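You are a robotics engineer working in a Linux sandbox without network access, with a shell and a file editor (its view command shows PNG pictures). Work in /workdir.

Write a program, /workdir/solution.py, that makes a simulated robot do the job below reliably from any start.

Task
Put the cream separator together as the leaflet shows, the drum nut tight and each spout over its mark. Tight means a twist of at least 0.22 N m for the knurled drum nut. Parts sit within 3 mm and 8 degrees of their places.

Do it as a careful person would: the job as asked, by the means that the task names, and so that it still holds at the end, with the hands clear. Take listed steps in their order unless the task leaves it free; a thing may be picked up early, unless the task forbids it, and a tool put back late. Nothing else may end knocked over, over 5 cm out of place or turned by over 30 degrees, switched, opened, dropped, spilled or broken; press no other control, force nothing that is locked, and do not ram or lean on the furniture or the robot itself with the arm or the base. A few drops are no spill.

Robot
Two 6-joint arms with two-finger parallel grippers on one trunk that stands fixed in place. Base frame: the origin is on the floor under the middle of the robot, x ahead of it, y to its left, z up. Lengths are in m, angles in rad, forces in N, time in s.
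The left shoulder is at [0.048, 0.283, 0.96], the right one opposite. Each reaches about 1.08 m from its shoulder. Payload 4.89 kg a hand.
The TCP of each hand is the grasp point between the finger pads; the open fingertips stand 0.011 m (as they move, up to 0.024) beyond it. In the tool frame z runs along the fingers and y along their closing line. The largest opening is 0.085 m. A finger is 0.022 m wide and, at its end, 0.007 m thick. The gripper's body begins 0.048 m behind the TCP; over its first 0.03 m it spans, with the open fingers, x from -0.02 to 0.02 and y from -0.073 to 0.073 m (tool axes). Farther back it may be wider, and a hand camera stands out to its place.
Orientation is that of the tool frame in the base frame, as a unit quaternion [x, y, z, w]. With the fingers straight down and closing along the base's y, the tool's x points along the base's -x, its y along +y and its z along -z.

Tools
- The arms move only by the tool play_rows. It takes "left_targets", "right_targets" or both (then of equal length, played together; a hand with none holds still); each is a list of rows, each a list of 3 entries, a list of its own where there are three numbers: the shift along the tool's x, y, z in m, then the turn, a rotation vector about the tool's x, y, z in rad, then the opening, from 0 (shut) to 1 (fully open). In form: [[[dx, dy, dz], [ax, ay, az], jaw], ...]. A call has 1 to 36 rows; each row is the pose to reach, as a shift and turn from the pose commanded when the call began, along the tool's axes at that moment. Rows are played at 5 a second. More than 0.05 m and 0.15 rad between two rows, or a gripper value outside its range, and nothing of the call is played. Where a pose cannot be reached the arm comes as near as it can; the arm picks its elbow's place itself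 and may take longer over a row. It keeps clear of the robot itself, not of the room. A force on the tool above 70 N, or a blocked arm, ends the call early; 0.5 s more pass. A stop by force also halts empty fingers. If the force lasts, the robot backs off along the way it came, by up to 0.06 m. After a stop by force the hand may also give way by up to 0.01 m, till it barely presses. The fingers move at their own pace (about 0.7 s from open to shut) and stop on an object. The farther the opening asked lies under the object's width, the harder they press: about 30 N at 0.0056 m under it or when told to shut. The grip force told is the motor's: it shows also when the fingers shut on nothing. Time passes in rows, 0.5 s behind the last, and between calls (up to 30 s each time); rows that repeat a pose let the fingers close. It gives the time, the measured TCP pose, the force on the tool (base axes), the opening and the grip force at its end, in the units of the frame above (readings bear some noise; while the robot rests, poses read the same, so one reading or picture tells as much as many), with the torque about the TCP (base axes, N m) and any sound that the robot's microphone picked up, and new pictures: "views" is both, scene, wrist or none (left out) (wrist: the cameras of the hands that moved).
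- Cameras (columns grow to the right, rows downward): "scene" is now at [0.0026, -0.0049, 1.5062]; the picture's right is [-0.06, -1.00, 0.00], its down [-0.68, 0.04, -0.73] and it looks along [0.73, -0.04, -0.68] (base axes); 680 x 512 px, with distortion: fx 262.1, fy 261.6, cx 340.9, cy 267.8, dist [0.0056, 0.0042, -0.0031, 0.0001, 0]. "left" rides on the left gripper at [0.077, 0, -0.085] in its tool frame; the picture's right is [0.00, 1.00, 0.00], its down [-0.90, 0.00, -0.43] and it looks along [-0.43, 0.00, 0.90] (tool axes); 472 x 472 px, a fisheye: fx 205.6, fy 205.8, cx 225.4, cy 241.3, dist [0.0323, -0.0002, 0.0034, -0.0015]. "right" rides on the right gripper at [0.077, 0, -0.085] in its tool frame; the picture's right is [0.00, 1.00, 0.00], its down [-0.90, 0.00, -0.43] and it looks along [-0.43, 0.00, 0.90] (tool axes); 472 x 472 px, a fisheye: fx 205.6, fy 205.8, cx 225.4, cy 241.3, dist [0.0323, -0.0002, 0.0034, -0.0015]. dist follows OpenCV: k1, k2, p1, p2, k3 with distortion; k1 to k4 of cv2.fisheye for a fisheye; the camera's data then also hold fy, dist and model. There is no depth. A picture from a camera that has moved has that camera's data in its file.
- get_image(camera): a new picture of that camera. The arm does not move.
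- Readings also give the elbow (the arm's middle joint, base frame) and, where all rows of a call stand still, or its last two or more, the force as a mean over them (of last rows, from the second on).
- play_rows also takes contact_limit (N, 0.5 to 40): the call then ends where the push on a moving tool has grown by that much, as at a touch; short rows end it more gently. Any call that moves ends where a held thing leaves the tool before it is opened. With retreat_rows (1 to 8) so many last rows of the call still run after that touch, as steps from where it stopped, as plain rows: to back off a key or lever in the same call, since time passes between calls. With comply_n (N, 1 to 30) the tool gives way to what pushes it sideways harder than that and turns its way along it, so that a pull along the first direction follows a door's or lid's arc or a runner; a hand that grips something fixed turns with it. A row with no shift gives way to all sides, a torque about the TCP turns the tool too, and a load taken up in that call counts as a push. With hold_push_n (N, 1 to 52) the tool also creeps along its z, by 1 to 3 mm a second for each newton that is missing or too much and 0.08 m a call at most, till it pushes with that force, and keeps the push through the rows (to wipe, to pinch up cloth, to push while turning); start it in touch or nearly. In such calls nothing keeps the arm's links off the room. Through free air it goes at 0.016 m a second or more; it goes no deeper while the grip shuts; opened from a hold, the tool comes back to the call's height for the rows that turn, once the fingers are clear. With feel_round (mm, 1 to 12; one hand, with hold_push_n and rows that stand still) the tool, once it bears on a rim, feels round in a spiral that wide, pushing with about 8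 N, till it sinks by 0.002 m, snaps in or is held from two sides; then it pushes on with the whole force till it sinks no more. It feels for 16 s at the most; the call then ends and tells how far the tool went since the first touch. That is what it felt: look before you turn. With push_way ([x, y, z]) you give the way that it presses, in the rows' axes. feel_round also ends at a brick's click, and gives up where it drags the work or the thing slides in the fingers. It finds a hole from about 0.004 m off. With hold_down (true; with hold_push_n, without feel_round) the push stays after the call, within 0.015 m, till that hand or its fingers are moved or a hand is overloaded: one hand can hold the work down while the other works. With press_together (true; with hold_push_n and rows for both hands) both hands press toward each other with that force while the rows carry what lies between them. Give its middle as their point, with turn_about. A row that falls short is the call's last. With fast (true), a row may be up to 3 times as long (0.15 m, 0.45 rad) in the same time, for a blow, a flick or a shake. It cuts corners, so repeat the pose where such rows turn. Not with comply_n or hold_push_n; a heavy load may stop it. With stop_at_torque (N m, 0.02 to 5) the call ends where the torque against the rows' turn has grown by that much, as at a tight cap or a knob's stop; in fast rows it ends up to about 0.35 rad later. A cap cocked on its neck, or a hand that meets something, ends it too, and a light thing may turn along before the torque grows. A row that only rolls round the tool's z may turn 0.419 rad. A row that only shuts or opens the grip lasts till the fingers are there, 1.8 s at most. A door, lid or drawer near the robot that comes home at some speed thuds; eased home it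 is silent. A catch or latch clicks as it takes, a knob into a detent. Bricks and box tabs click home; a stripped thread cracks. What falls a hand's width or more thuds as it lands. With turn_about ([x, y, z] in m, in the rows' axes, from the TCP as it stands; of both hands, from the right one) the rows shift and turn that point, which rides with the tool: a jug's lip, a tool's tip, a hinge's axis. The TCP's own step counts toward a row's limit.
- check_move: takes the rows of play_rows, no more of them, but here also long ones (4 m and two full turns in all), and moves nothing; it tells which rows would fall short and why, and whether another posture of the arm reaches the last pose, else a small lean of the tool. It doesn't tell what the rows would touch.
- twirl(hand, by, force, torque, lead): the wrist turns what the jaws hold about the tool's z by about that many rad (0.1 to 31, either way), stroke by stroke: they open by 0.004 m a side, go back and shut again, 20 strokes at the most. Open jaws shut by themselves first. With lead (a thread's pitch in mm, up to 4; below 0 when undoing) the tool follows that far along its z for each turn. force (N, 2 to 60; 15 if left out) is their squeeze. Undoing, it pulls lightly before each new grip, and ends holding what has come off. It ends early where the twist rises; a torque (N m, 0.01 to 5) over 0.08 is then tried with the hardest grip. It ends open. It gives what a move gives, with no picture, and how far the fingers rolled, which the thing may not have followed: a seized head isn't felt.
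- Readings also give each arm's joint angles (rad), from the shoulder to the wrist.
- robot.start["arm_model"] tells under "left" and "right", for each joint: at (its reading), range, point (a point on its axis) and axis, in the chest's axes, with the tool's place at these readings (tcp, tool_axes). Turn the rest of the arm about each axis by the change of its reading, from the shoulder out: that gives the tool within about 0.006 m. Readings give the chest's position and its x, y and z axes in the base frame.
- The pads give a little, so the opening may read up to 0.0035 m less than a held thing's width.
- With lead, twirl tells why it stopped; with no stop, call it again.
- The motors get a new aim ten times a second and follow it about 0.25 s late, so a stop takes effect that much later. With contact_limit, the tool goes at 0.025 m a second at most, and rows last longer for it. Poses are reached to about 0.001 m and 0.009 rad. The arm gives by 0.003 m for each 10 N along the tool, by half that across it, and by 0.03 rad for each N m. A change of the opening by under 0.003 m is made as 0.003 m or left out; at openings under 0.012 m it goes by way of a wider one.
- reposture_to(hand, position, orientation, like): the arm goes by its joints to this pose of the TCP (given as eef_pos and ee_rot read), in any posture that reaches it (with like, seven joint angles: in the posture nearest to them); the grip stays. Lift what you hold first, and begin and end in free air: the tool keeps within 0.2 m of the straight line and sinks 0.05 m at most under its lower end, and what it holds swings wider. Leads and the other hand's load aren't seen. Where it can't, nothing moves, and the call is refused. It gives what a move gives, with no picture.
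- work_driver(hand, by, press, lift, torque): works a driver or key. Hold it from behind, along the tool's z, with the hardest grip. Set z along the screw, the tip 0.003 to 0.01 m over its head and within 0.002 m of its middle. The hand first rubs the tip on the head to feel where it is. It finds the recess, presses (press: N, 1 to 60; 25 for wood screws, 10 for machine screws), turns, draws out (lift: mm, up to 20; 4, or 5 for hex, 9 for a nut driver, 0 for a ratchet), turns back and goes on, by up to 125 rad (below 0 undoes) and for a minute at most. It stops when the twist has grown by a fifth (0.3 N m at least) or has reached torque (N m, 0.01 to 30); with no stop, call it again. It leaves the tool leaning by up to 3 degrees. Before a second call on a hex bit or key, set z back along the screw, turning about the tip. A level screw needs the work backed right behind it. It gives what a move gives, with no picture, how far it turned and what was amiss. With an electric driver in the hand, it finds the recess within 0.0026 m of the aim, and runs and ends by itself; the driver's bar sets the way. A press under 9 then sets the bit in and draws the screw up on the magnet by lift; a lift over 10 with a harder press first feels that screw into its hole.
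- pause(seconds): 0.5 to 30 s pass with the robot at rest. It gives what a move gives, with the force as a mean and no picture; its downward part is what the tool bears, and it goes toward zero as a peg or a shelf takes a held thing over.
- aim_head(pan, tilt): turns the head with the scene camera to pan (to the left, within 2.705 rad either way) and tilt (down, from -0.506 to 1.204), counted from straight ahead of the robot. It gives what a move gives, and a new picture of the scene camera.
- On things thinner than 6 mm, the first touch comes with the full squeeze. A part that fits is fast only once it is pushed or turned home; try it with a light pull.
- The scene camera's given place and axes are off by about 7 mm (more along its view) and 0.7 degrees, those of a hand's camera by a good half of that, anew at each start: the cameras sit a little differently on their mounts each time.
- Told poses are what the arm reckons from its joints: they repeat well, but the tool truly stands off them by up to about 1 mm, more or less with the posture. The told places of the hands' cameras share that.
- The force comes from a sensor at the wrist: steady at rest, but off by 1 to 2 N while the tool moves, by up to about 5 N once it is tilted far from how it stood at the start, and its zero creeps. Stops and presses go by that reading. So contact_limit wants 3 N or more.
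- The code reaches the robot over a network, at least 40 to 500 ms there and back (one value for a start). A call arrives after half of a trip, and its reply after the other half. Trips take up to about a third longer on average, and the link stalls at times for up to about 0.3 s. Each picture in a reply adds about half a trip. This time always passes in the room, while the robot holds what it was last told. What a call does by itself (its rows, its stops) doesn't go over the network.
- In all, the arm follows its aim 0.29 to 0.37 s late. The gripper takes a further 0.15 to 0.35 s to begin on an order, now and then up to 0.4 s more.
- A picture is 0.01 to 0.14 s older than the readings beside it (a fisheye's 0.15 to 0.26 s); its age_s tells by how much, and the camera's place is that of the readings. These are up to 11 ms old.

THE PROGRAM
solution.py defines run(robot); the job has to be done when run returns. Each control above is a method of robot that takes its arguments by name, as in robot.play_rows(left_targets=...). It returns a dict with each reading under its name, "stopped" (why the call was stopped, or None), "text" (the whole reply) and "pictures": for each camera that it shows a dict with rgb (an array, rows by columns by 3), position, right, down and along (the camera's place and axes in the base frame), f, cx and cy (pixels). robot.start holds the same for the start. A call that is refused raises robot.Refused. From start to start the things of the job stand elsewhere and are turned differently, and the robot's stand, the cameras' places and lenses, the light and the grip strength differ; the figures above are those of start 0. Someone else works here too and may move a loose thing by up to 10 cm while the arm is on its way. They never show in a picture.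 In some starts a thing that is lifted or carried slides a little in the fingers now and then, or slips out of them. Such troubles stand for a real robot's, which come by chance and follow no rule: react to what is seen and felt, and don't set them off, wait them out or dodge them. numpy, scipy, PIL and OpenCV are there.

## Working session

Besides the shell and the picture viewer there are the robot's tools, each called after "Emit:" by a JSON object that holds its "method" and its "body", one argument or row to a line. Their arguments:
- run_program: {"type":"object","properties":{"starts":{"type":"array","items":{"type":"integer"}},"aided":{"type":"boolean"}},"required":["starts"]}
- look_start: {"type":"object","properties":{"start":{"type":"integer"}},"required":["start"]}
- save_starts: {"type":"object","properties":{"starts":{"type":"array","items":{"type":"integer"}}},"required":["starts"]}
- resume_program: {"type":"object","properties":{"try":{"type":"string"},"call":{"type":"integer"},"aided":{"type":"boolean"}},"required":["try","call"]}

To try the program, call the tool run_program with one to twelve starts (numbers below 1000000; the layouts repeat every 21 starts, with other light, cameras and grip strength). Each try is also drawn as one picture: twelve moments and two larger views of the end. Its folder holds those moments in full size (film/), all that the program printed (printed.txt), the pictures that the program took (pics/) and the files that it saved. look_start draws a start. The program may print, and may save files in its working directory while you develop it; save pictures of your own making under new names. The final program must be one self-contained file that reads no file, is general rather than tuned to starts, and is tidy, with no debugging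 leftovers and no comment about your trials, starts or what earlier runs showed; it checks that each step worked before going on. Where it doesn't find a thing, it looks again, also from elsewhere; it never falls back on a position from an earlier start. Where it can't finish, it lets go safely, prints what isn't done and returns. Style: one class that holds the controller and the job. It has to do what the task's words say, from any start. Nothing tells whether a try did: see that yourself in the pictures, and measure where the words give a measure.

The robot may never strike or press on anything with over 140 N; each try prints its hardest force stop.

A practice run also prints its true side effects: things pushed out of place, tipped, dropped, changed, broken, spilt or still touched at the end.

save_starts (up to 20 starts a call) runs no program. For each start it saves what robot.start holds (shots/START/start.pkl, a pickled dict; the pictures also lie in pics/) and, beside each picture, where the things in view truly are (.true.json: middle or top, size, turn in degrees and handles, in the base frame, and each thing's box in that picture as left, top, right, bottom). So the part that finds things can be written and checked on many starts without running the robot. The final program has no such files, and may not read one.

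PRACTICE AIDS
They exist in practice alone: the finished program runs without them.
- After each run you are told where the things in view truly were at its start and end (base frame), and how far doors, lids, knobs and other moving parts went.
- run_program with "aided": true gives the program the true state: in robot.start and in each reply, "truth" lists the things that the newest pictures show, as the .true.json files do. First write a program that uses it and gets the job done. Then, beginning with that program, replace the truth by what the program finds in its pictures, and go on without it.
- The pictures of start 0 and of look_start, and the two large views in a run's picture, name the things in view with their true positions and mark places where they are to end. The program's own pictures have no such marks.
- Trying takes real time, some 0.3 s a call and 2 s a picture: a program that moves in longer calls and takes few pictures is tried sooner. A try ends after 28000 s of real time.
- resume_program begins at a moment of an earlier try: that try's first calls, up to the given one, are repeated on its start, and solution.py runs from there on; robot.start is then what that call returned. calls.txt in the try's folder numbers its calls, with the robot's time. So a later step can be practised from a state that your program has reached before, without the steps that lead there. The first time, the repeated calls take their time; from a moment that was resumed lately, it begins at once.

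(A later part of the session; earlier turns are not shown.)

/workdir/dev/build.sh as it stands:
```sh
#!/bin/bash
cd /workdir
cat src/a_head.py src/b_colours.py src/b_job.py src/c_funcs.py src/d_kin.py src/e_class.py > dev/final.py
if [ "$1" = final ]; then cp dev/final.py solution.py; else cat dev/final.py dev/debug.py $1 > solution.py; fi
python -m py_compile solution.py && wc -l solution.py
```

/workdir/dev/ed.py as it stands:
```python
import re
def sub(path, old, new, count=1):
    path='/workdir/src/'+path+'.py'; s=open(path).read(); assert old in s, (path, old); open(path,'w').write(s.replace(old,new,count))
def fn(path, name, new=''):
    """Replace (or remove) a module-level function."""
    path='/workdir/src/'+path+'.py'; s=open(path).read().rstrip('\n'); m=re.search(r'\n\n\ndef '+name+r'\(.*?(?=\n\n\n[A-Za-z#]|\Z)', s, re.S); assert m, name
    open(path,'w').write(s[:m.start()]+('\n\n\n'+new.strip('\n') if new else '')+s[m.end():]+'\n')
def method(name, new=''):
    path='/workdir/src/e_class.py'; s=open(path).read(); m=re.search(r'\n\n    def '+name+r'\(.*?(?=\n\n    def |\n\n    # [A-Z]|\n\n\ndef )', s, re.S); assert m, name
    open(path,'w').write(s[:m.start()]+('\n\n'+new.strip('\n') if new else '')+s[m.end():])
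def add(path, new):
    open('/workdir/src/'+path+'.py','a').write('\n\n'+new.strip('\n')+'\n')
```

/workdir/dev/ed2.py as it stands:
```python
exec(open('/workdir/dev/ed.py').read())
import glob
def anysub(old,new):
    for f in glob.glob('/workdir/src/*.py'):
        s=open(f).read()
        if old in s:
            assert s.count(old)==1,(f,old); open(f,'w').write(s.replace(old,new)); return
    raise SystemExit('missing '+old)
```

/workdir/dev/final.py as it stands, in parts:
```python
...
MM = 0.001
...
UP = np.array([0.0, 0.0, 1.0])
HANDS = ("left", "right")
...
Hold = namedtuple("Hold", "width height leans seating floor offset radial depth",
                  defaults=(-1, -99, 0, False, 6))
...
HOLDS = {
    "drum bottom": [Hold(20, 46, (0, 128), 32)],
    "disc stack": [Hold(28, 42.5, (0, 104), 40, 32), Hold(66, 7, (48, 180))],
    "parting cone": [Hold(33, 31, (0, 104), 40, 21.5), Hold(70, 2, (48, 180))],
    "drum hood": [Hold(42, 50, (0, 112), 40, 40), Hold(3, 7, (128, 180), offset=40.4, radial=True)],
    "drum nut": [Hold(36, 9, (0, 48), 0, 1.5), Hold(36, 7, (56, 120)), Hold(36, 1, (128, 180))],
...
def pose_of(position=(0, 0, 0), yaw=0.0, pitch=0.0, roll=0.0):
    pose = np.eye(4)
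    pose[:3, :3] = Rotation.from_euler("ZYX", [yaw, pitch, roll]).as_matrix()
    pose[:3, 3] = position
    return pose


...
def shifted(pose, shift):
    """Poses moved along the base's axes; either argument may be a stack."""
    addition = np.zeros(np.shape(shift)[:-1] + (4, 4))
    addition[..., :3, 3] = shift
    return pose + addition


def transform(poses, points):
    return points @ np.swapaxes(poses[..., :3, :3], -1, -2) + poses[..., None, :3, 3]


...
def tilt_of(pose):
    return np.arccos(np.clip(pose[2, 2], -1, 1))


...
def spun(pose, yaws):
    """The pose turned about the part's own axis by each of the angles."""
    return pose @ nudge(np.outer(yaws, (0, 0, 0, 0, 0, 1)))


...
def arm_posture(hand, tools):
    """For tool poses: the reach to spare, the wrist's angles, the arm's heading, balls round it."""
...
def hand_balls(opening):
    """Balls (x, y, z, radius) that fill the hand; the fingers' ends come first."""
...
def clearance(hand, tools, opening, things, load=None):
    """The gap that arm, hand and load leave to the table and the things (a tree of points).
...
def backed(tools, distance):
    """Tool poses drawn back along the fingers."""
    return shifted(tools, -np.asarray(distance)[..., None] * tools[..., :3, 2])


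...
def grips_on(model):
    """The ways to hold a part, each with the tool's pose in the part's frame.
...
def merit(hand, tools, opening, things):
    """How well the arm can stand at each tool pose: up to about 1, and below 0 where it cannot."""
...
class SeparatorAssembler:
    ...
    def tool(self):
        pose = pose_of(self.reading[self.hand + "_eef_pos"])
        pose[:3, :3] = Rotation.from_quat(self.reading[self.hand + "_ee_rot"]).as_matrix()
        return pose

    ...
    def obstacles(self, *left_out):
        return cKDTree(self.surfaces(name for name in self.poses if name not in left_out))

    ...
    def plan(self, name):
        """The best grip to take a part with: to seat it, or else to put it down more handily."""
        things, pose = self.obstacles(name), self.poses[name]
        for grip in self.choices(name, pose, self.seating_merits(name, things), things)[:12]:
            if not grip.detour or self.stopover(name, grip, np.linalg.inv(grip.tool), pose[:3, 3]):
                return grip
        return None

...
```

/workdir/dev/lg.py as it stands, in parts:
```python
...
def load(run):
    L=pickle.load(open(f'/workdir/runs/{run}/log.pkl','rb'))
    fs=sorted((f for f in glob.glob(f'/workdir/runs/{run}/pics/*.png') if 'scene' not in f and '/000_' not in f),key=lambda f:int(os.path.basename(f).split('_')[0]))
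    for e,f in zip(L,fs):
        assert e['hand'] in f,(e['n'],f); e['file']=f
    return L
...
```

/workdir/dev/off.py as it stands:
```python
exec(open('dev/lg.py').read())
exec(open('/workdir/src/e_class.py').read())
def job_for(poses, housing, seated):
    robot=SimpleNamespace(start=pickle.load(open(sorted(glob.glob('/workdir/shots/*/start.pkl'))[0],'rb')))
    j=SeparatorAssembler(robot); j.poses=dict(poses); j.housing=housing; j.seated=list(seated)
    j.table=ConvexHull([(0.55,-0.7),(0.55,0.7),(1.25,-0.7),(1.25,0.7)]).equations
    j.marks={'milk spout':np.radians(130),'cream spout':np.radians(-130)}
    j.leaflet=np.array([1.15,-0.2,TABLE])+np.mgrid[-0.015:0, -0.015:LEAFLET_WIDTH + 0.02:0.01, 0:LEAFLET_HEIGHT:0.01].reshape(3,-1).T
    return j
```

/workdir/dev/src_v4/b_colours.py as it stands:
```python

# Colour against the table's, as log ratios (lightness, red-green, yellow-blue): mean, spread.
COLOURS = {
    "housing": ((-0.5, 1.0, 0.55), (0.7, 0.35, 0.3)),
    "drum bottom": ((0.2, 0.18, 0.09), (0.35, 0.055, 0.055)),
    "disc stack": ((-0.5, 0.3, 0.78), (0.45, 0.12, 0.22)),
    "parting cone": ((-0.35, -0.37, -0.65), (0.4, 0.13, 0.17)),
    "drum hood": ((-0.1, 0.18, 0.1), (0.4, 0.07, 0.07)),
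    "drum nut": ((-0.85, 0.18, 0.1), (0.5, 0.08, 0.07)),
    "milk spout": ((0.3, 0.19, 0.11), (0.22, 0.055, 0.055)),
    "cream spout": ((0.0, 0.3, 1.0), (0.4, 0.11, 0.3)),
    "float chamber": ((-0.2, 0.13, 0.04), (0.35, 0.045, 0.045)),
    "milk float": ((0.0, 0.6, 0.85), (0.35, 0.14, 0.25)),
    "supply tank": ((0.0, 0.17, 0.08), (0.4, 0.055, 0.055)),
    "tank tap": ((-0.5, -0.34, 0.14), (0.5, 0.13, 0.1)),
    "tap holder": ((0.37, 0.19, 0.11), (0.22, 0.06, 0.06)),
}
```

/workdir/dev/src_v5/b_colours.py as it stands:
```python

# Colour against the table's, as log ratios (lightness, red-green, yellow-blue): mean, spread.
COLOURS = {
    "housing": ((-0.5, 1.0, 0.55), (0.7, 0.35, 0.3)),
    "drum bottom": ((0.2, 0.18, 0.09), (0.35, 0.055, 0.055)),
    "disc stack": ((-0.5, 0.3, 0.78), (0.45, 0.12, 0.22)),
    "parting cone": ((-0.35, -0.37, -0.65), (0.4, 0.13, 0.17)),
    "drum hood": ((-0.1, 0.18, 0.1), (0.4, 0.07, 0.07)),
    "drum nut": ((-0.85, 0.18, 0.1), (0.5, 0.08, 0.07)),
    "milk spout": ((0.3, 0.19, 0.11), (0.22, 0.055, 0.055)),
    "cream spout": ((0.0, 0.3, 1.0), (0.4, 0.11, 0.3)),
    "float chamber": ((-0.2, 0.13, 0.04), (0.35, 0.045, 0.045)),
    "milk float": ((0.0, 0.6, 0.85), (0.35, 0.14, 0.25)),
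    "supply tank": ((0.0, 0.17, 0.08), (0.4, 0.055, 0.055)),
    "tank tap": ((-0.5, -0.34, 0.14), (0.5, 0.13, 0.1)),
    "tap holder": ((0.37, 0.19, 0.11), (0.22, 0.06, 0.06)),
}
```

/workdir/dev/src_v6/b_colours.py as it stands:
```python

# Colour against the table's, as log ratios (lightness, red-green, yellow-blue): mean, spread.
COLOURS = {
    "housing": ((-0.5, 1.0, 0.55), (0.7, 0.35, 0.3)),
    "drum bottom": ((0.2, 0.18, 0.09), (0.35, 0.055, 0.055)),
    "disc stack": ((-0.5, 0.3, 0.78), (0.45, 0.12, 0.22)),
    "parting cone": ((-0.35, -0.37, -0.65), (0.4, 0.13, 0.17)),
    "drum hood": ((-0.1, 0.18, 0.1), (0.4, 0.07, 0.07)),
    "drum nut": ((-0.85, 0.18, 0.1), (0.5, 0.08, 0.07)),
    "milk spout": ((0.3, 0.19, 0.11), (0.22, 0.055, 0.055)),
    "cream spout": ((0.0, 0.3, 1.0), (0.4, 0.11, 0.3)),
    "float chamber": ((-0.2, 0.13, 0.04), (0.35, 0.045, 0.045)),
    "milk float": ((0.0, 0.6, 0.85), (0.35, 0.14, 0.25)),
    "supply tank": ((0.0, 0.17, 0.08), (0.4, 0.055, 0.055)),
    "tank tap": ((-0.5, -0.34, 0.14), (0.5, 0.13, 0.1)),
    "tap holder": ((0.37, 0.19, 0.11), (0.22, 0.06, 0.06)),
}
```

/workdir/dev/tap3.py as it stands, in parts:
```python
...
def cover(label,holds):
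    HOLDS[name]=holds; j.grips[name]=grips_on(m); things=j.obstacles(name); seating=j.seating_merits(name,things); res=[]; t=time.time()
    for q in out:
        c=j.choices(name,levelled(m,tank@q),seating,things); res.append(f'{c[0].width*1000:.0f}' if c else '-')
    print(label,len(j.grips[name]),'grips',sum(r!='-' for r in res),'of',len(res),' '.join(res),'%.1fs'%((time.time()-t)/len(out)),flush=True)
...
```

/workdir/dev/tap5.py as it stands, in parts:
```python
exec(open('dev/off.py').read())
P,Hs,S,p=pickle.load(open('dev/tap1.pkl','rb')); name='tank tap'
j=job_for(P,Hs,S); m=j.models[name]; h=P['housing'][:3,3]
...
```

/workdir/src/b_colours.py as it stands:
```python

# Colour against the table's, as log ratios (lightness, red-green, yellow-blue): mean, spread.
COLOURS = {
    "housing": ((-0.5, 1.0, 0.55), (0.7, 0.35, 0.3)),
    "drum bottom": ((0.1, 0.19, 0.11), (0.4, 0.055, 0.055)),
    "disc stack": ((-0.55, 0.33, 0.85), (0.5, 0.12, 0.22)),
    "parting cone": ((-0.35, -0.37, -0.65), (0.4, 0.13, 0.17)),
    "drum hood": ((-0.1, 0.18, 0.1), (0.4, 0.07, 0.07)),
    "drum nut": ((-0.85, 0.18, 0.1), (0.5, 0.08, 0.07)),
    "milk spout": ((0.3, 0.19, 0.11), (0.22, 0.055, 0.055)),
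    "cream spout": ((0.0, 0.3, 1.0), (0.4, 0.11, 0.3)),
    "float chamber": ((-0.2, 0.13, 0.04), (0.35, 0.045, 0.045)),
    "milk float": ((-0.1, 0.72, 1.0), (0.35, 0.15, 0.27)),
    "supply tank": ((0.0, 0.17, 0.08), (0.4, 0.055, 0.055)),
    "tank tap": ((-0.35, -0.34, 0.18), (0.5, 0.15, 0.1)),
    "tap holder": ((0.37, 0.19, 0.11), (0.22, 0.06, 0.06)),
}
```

```bash
cd /workdir && cat > dev/tap6.py <<'EOF'
exec(open('dev/off.py').read())
P,Hs,S,p=pickle.load(open('dev/tap1.pkl','rb')); name='tank tap'
j=job_for(P,Hs,S); m=j.models[name]; h=P['housing'][:3,3]
p=pose_of(h+np.array([3.7,-58,198.2])*MM,np.radians(123),np.radians(84.2)); j.poses[name]=p; things=j.obstacles(name)
HOLDS[name]=[Hold(26,81,(48,132),depth=3)]
for g in grips_on(m):
    tools=spun(p,g.spins)@g.tool; ok=(np.abs(tools[:,2,1])<0.45)&(tools[:,2,2]<-0.25)
    for t in tools[ok]:
        if abs(t[2,1])>0.1: continue
        ways=np.array([t,shifted(t,0.01*UP),shifted(t,0.025*UP),backed(t,0.3*g.approach),backed(t,0.6*g.approach),backed(t,g.approach)])
        b=hand_balls(g.opening); gaps=things.query(transform(ways,b[:,:3]))[0]-b[:,3]
        print(round(180-np.degrees(tilt_of(g.tool))),'z',t[:3,2],'x',t[:3,0],'gaps',(gaps.min(1)*1000).round(1),gaps.argmin(1),*[(hand[0],(arm_posture(hand,t).slack*1000).round(),arm_posture(hand,t).roll.round(1)) for hand in HANDS].__repr__().replace('np.float64','').split('\n'))
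EOF
OMP_NUM_THREADS=1 python dev/tap6.py
```

```text
128 z [-0.38  0.58 -0.72] x [-0.39  0.61  0.69] gaps [-17.2  -8.5  -0.7  -5.6   3.1  13.8] [22 22  8  8  8  2] [('l', (-136.0), (-0.4)), ('r', (58.0), (-1.0))]
120 z [-0.32  0.49 -0.81] x [-0.44  0.68  0.58] gaps [-7.1 -2.4  1.2 -2.   9.9 21.7] [10  8  8  8  8  2] [('l', (-106.0), (-0.4)), ('r', (65.0), (-1.1))]
112 z [-0.25  0.39 -0.88] x [-0.48  0.74  0.47] gaps [-3.7 -2.3  3.   0.4 13.7 25.5] [8 8 8 8 8 2] [('l', (-73.0), (-0.5)), ('r', (72.0), (-1.1))]
104 z [-0.18  0.28 -0.94] x [-0.51  0.79  0.34] gaps [-4.4 -3.1  4.1  0.6 14.  23.9] [8 8 8 8 8 4] [('l', (-40.0), (-0.5)), ('r', (77.0), (-1.2))]
96 z [-0.11  0.17 -0.98] x [-0.53  0.82  0.2 ] gaps [-5.7 -4.2  4.6 -1.2 10.7 17.9] [8 8 8 8 8 4] [('l', (-5.0), (-0.5)), ('r', (82.0), (-1.3))]
88 z [-0.04  0.06 -1.  ] x [-0.54  0.84  0.07] gaps [-7.8 -6.3  3.9 -2.9  9.7 15.1] [8 8 8 8 4 0] [('l', (31.0), (-0.6)), ('r', (86.0), (-1.3))]
80 z [ 0.04 -0.06 -1.  ] x [-0.54  0.84 -0.07] gaps [-10.4  -8.7   2.7  -5.4   6.6  10.7] [8 8 8 8 4 0] [('l', (67.0), (-0.6)), ('r', (90.0), (-1.3))]
72 z [ 0.12 -0.18 -0.98] x [-0.53  0.82 -0.21] gaps [-13.7 -12.3   0.5  -8.5   2.1   5.5] [8 8 8 8 6 0] [('l', (103.0), (-0.6)), ('r', (94.0), (-1.4))]
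64 z [ 0.19 -0.29 -0.94] x [-0.51  0.79 -0.35] gaps [-17.6 -16.4  -2.1 -11.7  -3.9   0.1] [8 8 8 8 6 0] [('l', (137.0), (-0.6)), ('r', (97.0), (-1.4))]
56 z [ 0.26 -0.4  -0.88] x [-0.48  0.74 -0.47] gaps [-16.6 -16.9  -4.9 -14.8 -10.1  -2.7] [8 8 8 8 6 4] [('l', (170.0), (-0.6)), ('r', (100.0), (-1.5))]
48 z [ 0.32 -0.5  -0.81] x [-0.44  0.68 -0.59] gaps [-16.1 -17.5  -8.5 -11.1  -9.1  -6.6] [8 8 8 8 6 4] [('l', (200.0), (-0.6)), ('r', (102.0), (-1.5))]
48 z [ 0.32 -0.5  -0.81] x [ 0.44 -0.68  0.59] gaps [-16.1 -17.5  -8.5 -11.1  -9.   -6.5] [9 9 9 9 7 5] [('l', (200.0), (2.5)), ('r', (102.0), (1.6))]
56 z [ 0.26 -0.4  -0.88] x [ 0.48 -0.74  0.47] gaps [-16.6 -16.9  -4.9 -14.8 -10.1  -2.6] [9 9 9 9 7 5] [('l', (170.0), (2.5)), ('r', (100.0), (1.7))]
64 z [ 0.19 -0.29 -0.94] x [ 0.51 -0.79  0.35] gaps [-17.6 -16.4  -2.1 -11.6  -3.9   0.2] [9 9 9 9 7 3] [('l', (137.0), (2.5)), ('r', (97.0), (1.7))]
72 z [ 0.12 -0.18 -0.98] x [ 0.53 -0.82  0.21] gaps [-13.7 -12.3   0.5  -8.5   2.1   5.4] [9 9 9 9 7 3] [('l', (103.0), (2.5)), ('r', (94.0), (1.8))]
80 z [ 0.04 -0.06 -1.  ] x [ 0.54 -0.84  0.07] gaps [-10.4  -8.7   2.7  -5.3   6.6  10.7] [9 9 9 9 5 3] [('l', (67.0), (2.6)), ('r', (90.0), (1.8))]
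88 z [-0.04  0.06 -1.  ] x [ 0.54 -0.84 -0.07] gaps [-7.8 -6.3  3.9 -2.8  9.7 15.1] [9 9 9 9 5 3] [('l', (31.0), (2.6)), ('r', (86.0), (1.8))]
96 z [-0.11  0.17 -0.98] x [ 0.53 -0.82 -0.2 ] gaps [-5.7 -4.2  4.6 -1.2 10.7 18. ] [9 9 9 9 9 5] [('l', (-5.0), (2.6)), ('r', (82.0), (1.9))]
104 z [-0.18  0.28 -0.94] x [ 0.51 -0.79 -0.34] gaps [-4.4 -3.1  4.1  0.6 14.  23.9] [9 9 9 9 9 5] [('l', (-40.0), (2.6)), ('r', (77.0), (1.9))]
112 z [-0.25  0.39 -0.88] x [ 0.48 -0.74 -0.47] gaps [-3.7 -2.3  3.   0.4 13.7 25.5] [9 9 9 9 9 1] [('l', (-73.0), (2.7)), ('r', (72.0), (2.0))]
120 z [-0.32  0.49 -0.81] x [ 0.44 -0.68 -0.58] gaps [-7.1 -2.4  1.2 -2.   9.9 21.7] [11  9  9  9  9  1] [('l', (-106.0), (2.7)), ('r', (65.0), (2.1))]
128 z [-0.38  0.58 -0.72] x [ 0.39 -0.61 -0.69] gaps [-11.4  -6.7  -0.7  -5.6   3.1  13.8] [11 11  9  9  9  1] [('l', (-136.0), (2.8)), ('r', (58.0), (2.2))]
```

```bash
cd /workdir && cat > dev/x.py <<'EOF'
exec(open('dev/ed2.py').read())
anysub('''def merit(hand, tools, opening, things):
''','''def merit(hand, tools, opening, things, margin=0.002):
''')
anysub('''(clearance(hand, tools[usable], opening, things) - 0.002) / 0.015)''','''(clearance(hand, tools[usable], opening, things) - margin) / 0.015)''')
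anysub('''    ways += [tools, shifted(tools, 0.01 * UP)]
    return merit(hand, np.array(ways), grip.opening, things).min(0)''','''    ways += [tools, shifted(tools, 0.01 * UP)]
    return merit(hand, np.array(ways), grip.opening, things, 0 if grip.shallow else 0.002).min(0)''')
anysub('''                    seats=abs(degrees) <= hold.seating,
''','''                    seats=abs(degrees) <= hold.seating, shallow=hold.depth < 6,
''')
anysub('''                 Hold(26, 83, (48, 132), depth=3),
                 *(Hold(11.3, height, (48, 132), depth=3) for height in (15, 35, 60))],''','''                 Hold(26, 82, (48, 132), depth=3),
                 *(Hold(11.3, height, (48, 132), depth=3) for height in (12, 24, 36, 60))],''')
EOF
python dev/x.py && cat > dev/tap7.py <<'EOF'
__name__='x'
exec(open('dev/tap3.py').read())
cover('now',list(HOLDS[name]))
h=P['housing'][:3,3]
for z,t in ((197.7,84.2),(198.7,84.5),(197.6,83.9),(197.5,83.6),(196.5,84.5)):
    j.poses[name]=pose_of(h+np.array([3.7,-58,z])*MM,np.radians(123),np.radians(t)); t0=time.time(); g=j.plan(name)
    print(z,t,g and (g.hand,g.width,round(g.value,1),g.detour,(g.tool[:3,3]*1000).round()),round(time.time()-t0,1))
EOF
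OMP_NUM_THREADS=1 python dev/tap7.py
```

```text
[71, 77, 81, 84, 84, 84, 84, 84, 84, 84, 84, 84, 84, 84, 84, 84, 84, 84, 84, 84, 84, 84, 85, 87, 89, 89, 90, 93, 96, 96, 98, 99, 103, 106, 106, 109, 111, 111, 126, 131]
now 160 grips 40 of 40 11 11 11 11 11 26 11 26 11 26 26 26 11 26 11 11 11 11 26 11 11 26 11 11 11 11 11 11 11 26 26 11 11 11 11 11 11 26 26 11 1.4s
197.7 84.2 ('right', 0.011300000000000001, np.float64(-9.1), 2, array([-20.,   0.,  31.])) 3.1
198.7 84.5 ('right', 0.011300000000000001, np.float64(-9.0), 2, array([-20.,   0.,  31.])) 3.0
197.6 83.9 ('right', 0.011300000000000001, np.float64(-9.1), 2, array([-20.,  -0.,  31.])) 3.0
197.5 83.6 ('right', 0.011300000000000001, np.float64(-9.1), 2, array([-20.,   0.,  31.])) 2.9
196.5 84.5 ('left', 0.026000000000000002, np.float64(-10.0), 2, array([-20.,  -5.,  86.])) 3.0
```

```bash
cd /workdir && python dev/mkresume.py 023_start18 633 "tank tap" && dev/build.sh dev/resume.py
```

```text
2051 solution.py
```

Emit:
{"method": "resume_program", "body": {
  "try": "023_start18",
  "call": 633,
  "aided": true
}}

```text
start 18: the program ran to its end; ended at 2024 s after 136 calls; force stops 0; side effects: none; picture: runs/034_start18/film.png
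truly, at the start (base frame, m): drum bottom middle [0.782, 0.157, 0.779], turned -83.0 degrees; disc stack middle [0.869, 0.324, 0.764], turned -124.0 degrees; parting cone middle [0.756, 0.275, 0.758], turned 126.0 degrees; drum hood middle [1.008, 0.282, 0.77], turned -83.0 degrees; milk spout middle [0.743, -0.284, 0.754], turned 171.0 degrees; cream spout middle [1.01, 0.133, 0.754], turned -97.0 degrees; float chamber middle [0.912, -0.276, 0.76], turned -94.0 degrees; milk float middle [0.663, 0.377, 0.752], turned -39.0 degrees; supply tank middle [0.921, -0.511, 0.781], turned 175.0 degrees; tank tap middle [0.759, -0.462, 0.785], turned -157.0 degrees; knurled drum nut middle [0.673, 0.014, 0.747], turned 59.0 degrees; tap holder middle [0.695, -0.44, 0.756], turned -90.0 degrees
truly, at the end (base frame, m): milk spout middle [0.778, -0.022, 0.854], turned -140.0 degrees; cream spout middle [0.777, -0.077, 0.876], turned -40.0 degrees; float chamber middle [0.799, -0.051, 0.904], turned -74.0 degrees; supply tank middle [0.799, -0.052, 0.959], turned -142.0 degrees; tank tap middle [0.799, -0.052, 0.977], turned 124.0 degrees; tap holder middle [0.695, -0.44, 0.756], turned -90.0 degrees
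seated 11 calls 136 time 2023.9 real 325
```

```bash
cd /workdir; d=$(ls -d runs/*_start18 | tail -1); echo $d; grep -v "load\|sight\|sits\|INSPECT" $d/trace.txt | cut -c1-170 | head -50; cat dev/drops.py; cat dev/sum.py
```

```text
runs/034_start18
#0 t=0 RECOVER resumed
#1 t=1652   jaw 52 -> 52.4 grip 0.1 F [ 1.6 -1.   0. ]
#2 t=1655 FIND AGAIN tank tap [ 0.8 -0.1  1.1]
#14 t=1681   locate tank tap 0.41 [  4.  -58.3 197.2] tilt 83.8 yaw 121 true [-21.4 -19.7 180. ] tilt 84 yaw -234.0 29.2s
#14 t=1681 FOUND tank tap [  4.  -58.3 197.2] tilt 83.8 yaw 123 true [-21.4 -19.7 180. ] tilt 84 yaw -234.0
#27 t=1724 PLAN tank tap right value -9.09 detour 2 w 11 lean 72 world 12  handicap [  4.  -58.3 197.2] tilt 83.8 yaw 123 3.2s
#36 t=1750   guarded False off goal [-0.5  0.7  0.3] F [ 3.3 -0.7  2.1]
#37 t=1752   jaw 0 -> 12.0 grip 24.2 F [ 3.3 -1.   0.3]
#47 t=1774   guarded True off goal [0.6 0.4 4.9] F [ 1.7 -1.5  1.4]
#48 t=1776   jaw 25 -> 25.6 grip 0.1 F [ 1.7 -1.6  0.8]
#49 t=1779 FIND AGAIN tank tap [ 0.8 -0.2  0.7]
#62 t=1811   locate tank tap 0.36 [ -40.3 -147.7    5.4] tilt 85.2 yaw -136 true [ -79.4 -170.7  -11. ] tilt 84 yaw -146.0 31.9s
#62 t=1811 FOUND tank tap [ -40.3 -147.7    5.4] tilt 85.2 yaw -149 true [ -79.4 -170.7  -11. ] tilt 84 yaw -146.0
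#62 t=1811 SET DOWN tank tap [ -40.3 -147.7    5.4] tilt 85.2 yaw -149
#75 t=1854 PLAN tank tap right value 1.36 detour 0 w 26 lean 64 world 21   [ -40.3 -147.7    5.4] tilt 85.2 yaw -149 1.7s
#82 t=1880   guarded False off goal [-0.1 -0.3 -0.4] F [3.  0.  1.5]
#83 t=1882   jaw 0 -> 25.6 grip 23.5 F [2.9 0.  1.4]
   #94 play_rows  ['stopped in row 12 (right hand): the held thing left the tool; the commanded pose is now the measured one']
#95 t=1908 FAILED the tank tap slipped out of the fingers
#95 t=1908 DROP tank tap 0/41 [ -0.7  -0.3 246.8] tilt 0.3 yaw 20 move
#95 t=1908 RECOVER the tank tap slipped out of the fingers
#96 t=1910   jaw 14 -> 14.0 grip 0.2 F [ 4.5 -0.8  1.7]
#97 t=1912 FIND AGAIN tank tap [ 0.8 -0.1  1.1]
#109 t=1940   locate tank tap 0.65 [  0.5  -0.8 192.3] tilt 1.3 yaw 0 true [ -1.4  -1.7 192. ] tilt 0 yaw 34.0 30.8s
#109 t=1940 FOUND tank tap [  0.5  -0.8 192.3] tilt 1.3 yaw -117 true [ -1.4  -1.7 192. ] tilt 0 yaw 34.0
#122 t=1982 SEATED tank tap true [ -1.4  -1.7 192. ] tilt 0 yaw 34.0


DROP_P, DROP_LOW, DROP_PARTS = 0.36, 0.25, list(STEPS)
plain_play = Debug.play


def dropping_play(s, tools, **k):
    if not hasattr(s, 'dice'):
        s.dice = np.random.default_rng(int(abs(s.robot.start['pictures']['scene']['rgb'].astype(int).sum())) + SEED); s.dropped = []
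    names = [f.name for f in traceback.extract_stack()[-4:-1]]
    if s.load and names[-1] == 'travel' and names[-2] == 'seat' and s.load.name in DROP_PARTS and s.load.name not in s.dropped:
        s.dropped.append(s.load.name)
        if s.dice.random() < DROP_P:
            tools = list(tools); n = max(1, int(len(tools) * s.dice.uniform(DROP_LOW, 1.0))); load, s.load = s.load, None
            first = max(0, n - 4)
            if first and plain_play(s, tools[:first]): raise StepFailed(f'the {load.name} was dropped')
            part = (tools + [tools[-1]] * 4)[first:n + 3]
            rows = [[c[:3].tolist(), c[3:].tolist(), 0 if first + i < n - 2 else min(1, (load.grip.width + 0.012) / FULL_OPENING)] for i, c in enumerate(change_between(s.aim, t) for t in part)]
            s.reading = s.robot.play_rows(**{s.hand + '_targets': rows}); s.aim = s.tool() if s.reading['stopped'] else part[-1]
            s.say('DROP', load.name, f'{n}/{len(tools)}', s.rel(tools[n - 1] @ load.pose))
            s.reading = s.robot.pause(seconds=0.5)
            raise StepFailed(f'the {load.name} was dropped')
    return plain_play(s, tools, **k)


Debug.play = dropping_play
SEED = 9
SPARE_ATTEMPTS = 16
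import sys,re,glob
for d in sorted(glob.glob(f'/workdir/runs/{sys.argv[1]}_start*'),key=lambda s:int(s.split('start')[-1])):
    if len(sys.argv)>2 and d.split('start')[-1] not in sys.argv[2:]: continue
    out=[]; cur=None; seated=0
    def num(s): return ','.join(str(round(float(x))) for x in s.split())
    for l in open(d+'/trace.txt'):
        m=re.match(r'#(\d+) t=\d+ +(.*)',l)
        if not m:
            if 'Error' in l: out.append('  '+l.strip()[:150])
            continue
        n,t=m.groups()
        if t.startswith('DROP'):
            m=re.match(r'DROP (\w+ \w+) (\S+) \[(.*?)\]',t); x=[float(v) for v in m[3].split()]
            cur=f'  #{n} {m[1]} r{(x[0]**2+x[1]**2)**.5:.0f} z{x[2]:.0f}:'
        elif t.startswith('FAILED') and 'was dropped' not in t:
            cur=(cur or f'  #{n}')+' !'+re.sub(r'the (drum|disc|parting|milk|cream|float|supply|tank) \w+ ?','',t[7:])[:24].strip()
        elif t.startswith('locate') and cur is not None:
            m=re.match(r'locate \w+ \w+ (\S+) \[(.*?)\] tilt (\S+) yaw \S+ (?:true \[(.*?)\] tilt (\S+))?',t)
            same=m[4] and abs(float(m[3])-float(m[5]))<4 and float(m[5])<3 and max(abs(float(a)-float(b)) for a,b in zip(m[2].split(),m[4].split()))<4
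            cur+=f' <{m[1][1:]} {num(m[2])}/{float(m[3]):.0f}'+(' ok' if same else f' T{num(m[4])}/{m[5]}' if m[4] else ' T?')+'>'
        elif t.startswith('PLAN') and cur is not None:
            m=re.match(r'PLAN \w+ \w+ (\w)\w+ value (\S+) detour (\d) w (\d+) lean (\d+) world (\d+)',t); cur+=f' {m[1]}{m[3]}w{m[4]}l{m[5]}^{m[6]}'
        elif t.startswith('PUSH'): cur=(cur or f'  #{n}')+' PUSH'
        elif t.startswith('SET DOWN') and cur is not None: cur+=' put'
        elif t.startswith('TIGHT') and cur is not None: cur+=' tight'
        elif t.startswith('SEATED'):
            seated+=1
            if cur: out.append(cur[:420]+' OK')
            cur=None
    if cur: out.append(cur[:520]+' LOST')
    easy=[o for o in out if re.fullmatch(r'  #\d+ [\w ]+ r\d+ z\d+: <\S+ \S+ ok>( [lr]0\S+)? OK',o)]
    print(d.split('/')[-1],'seated',seated,'easy',len(easy)); print('\n'.join(o for o in out if o not in easy))
```

```bash
cd /workdir && rm -rf dev/src_v7a && cp -r src dev/src_v7a && sed -i 's/^DROP_P, DROP_LOW, DROP_PARTS = 0.36/DROP_P, DROP_LOW, DROP_PARTS = 0.3/; s/^SEED = 9/SEED = 10/; /^SPARE_ATTEMPTS = 16/d' dev/drops.py && dev/build.sh dev/drops.py
```

```text
2055 solution.py
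```

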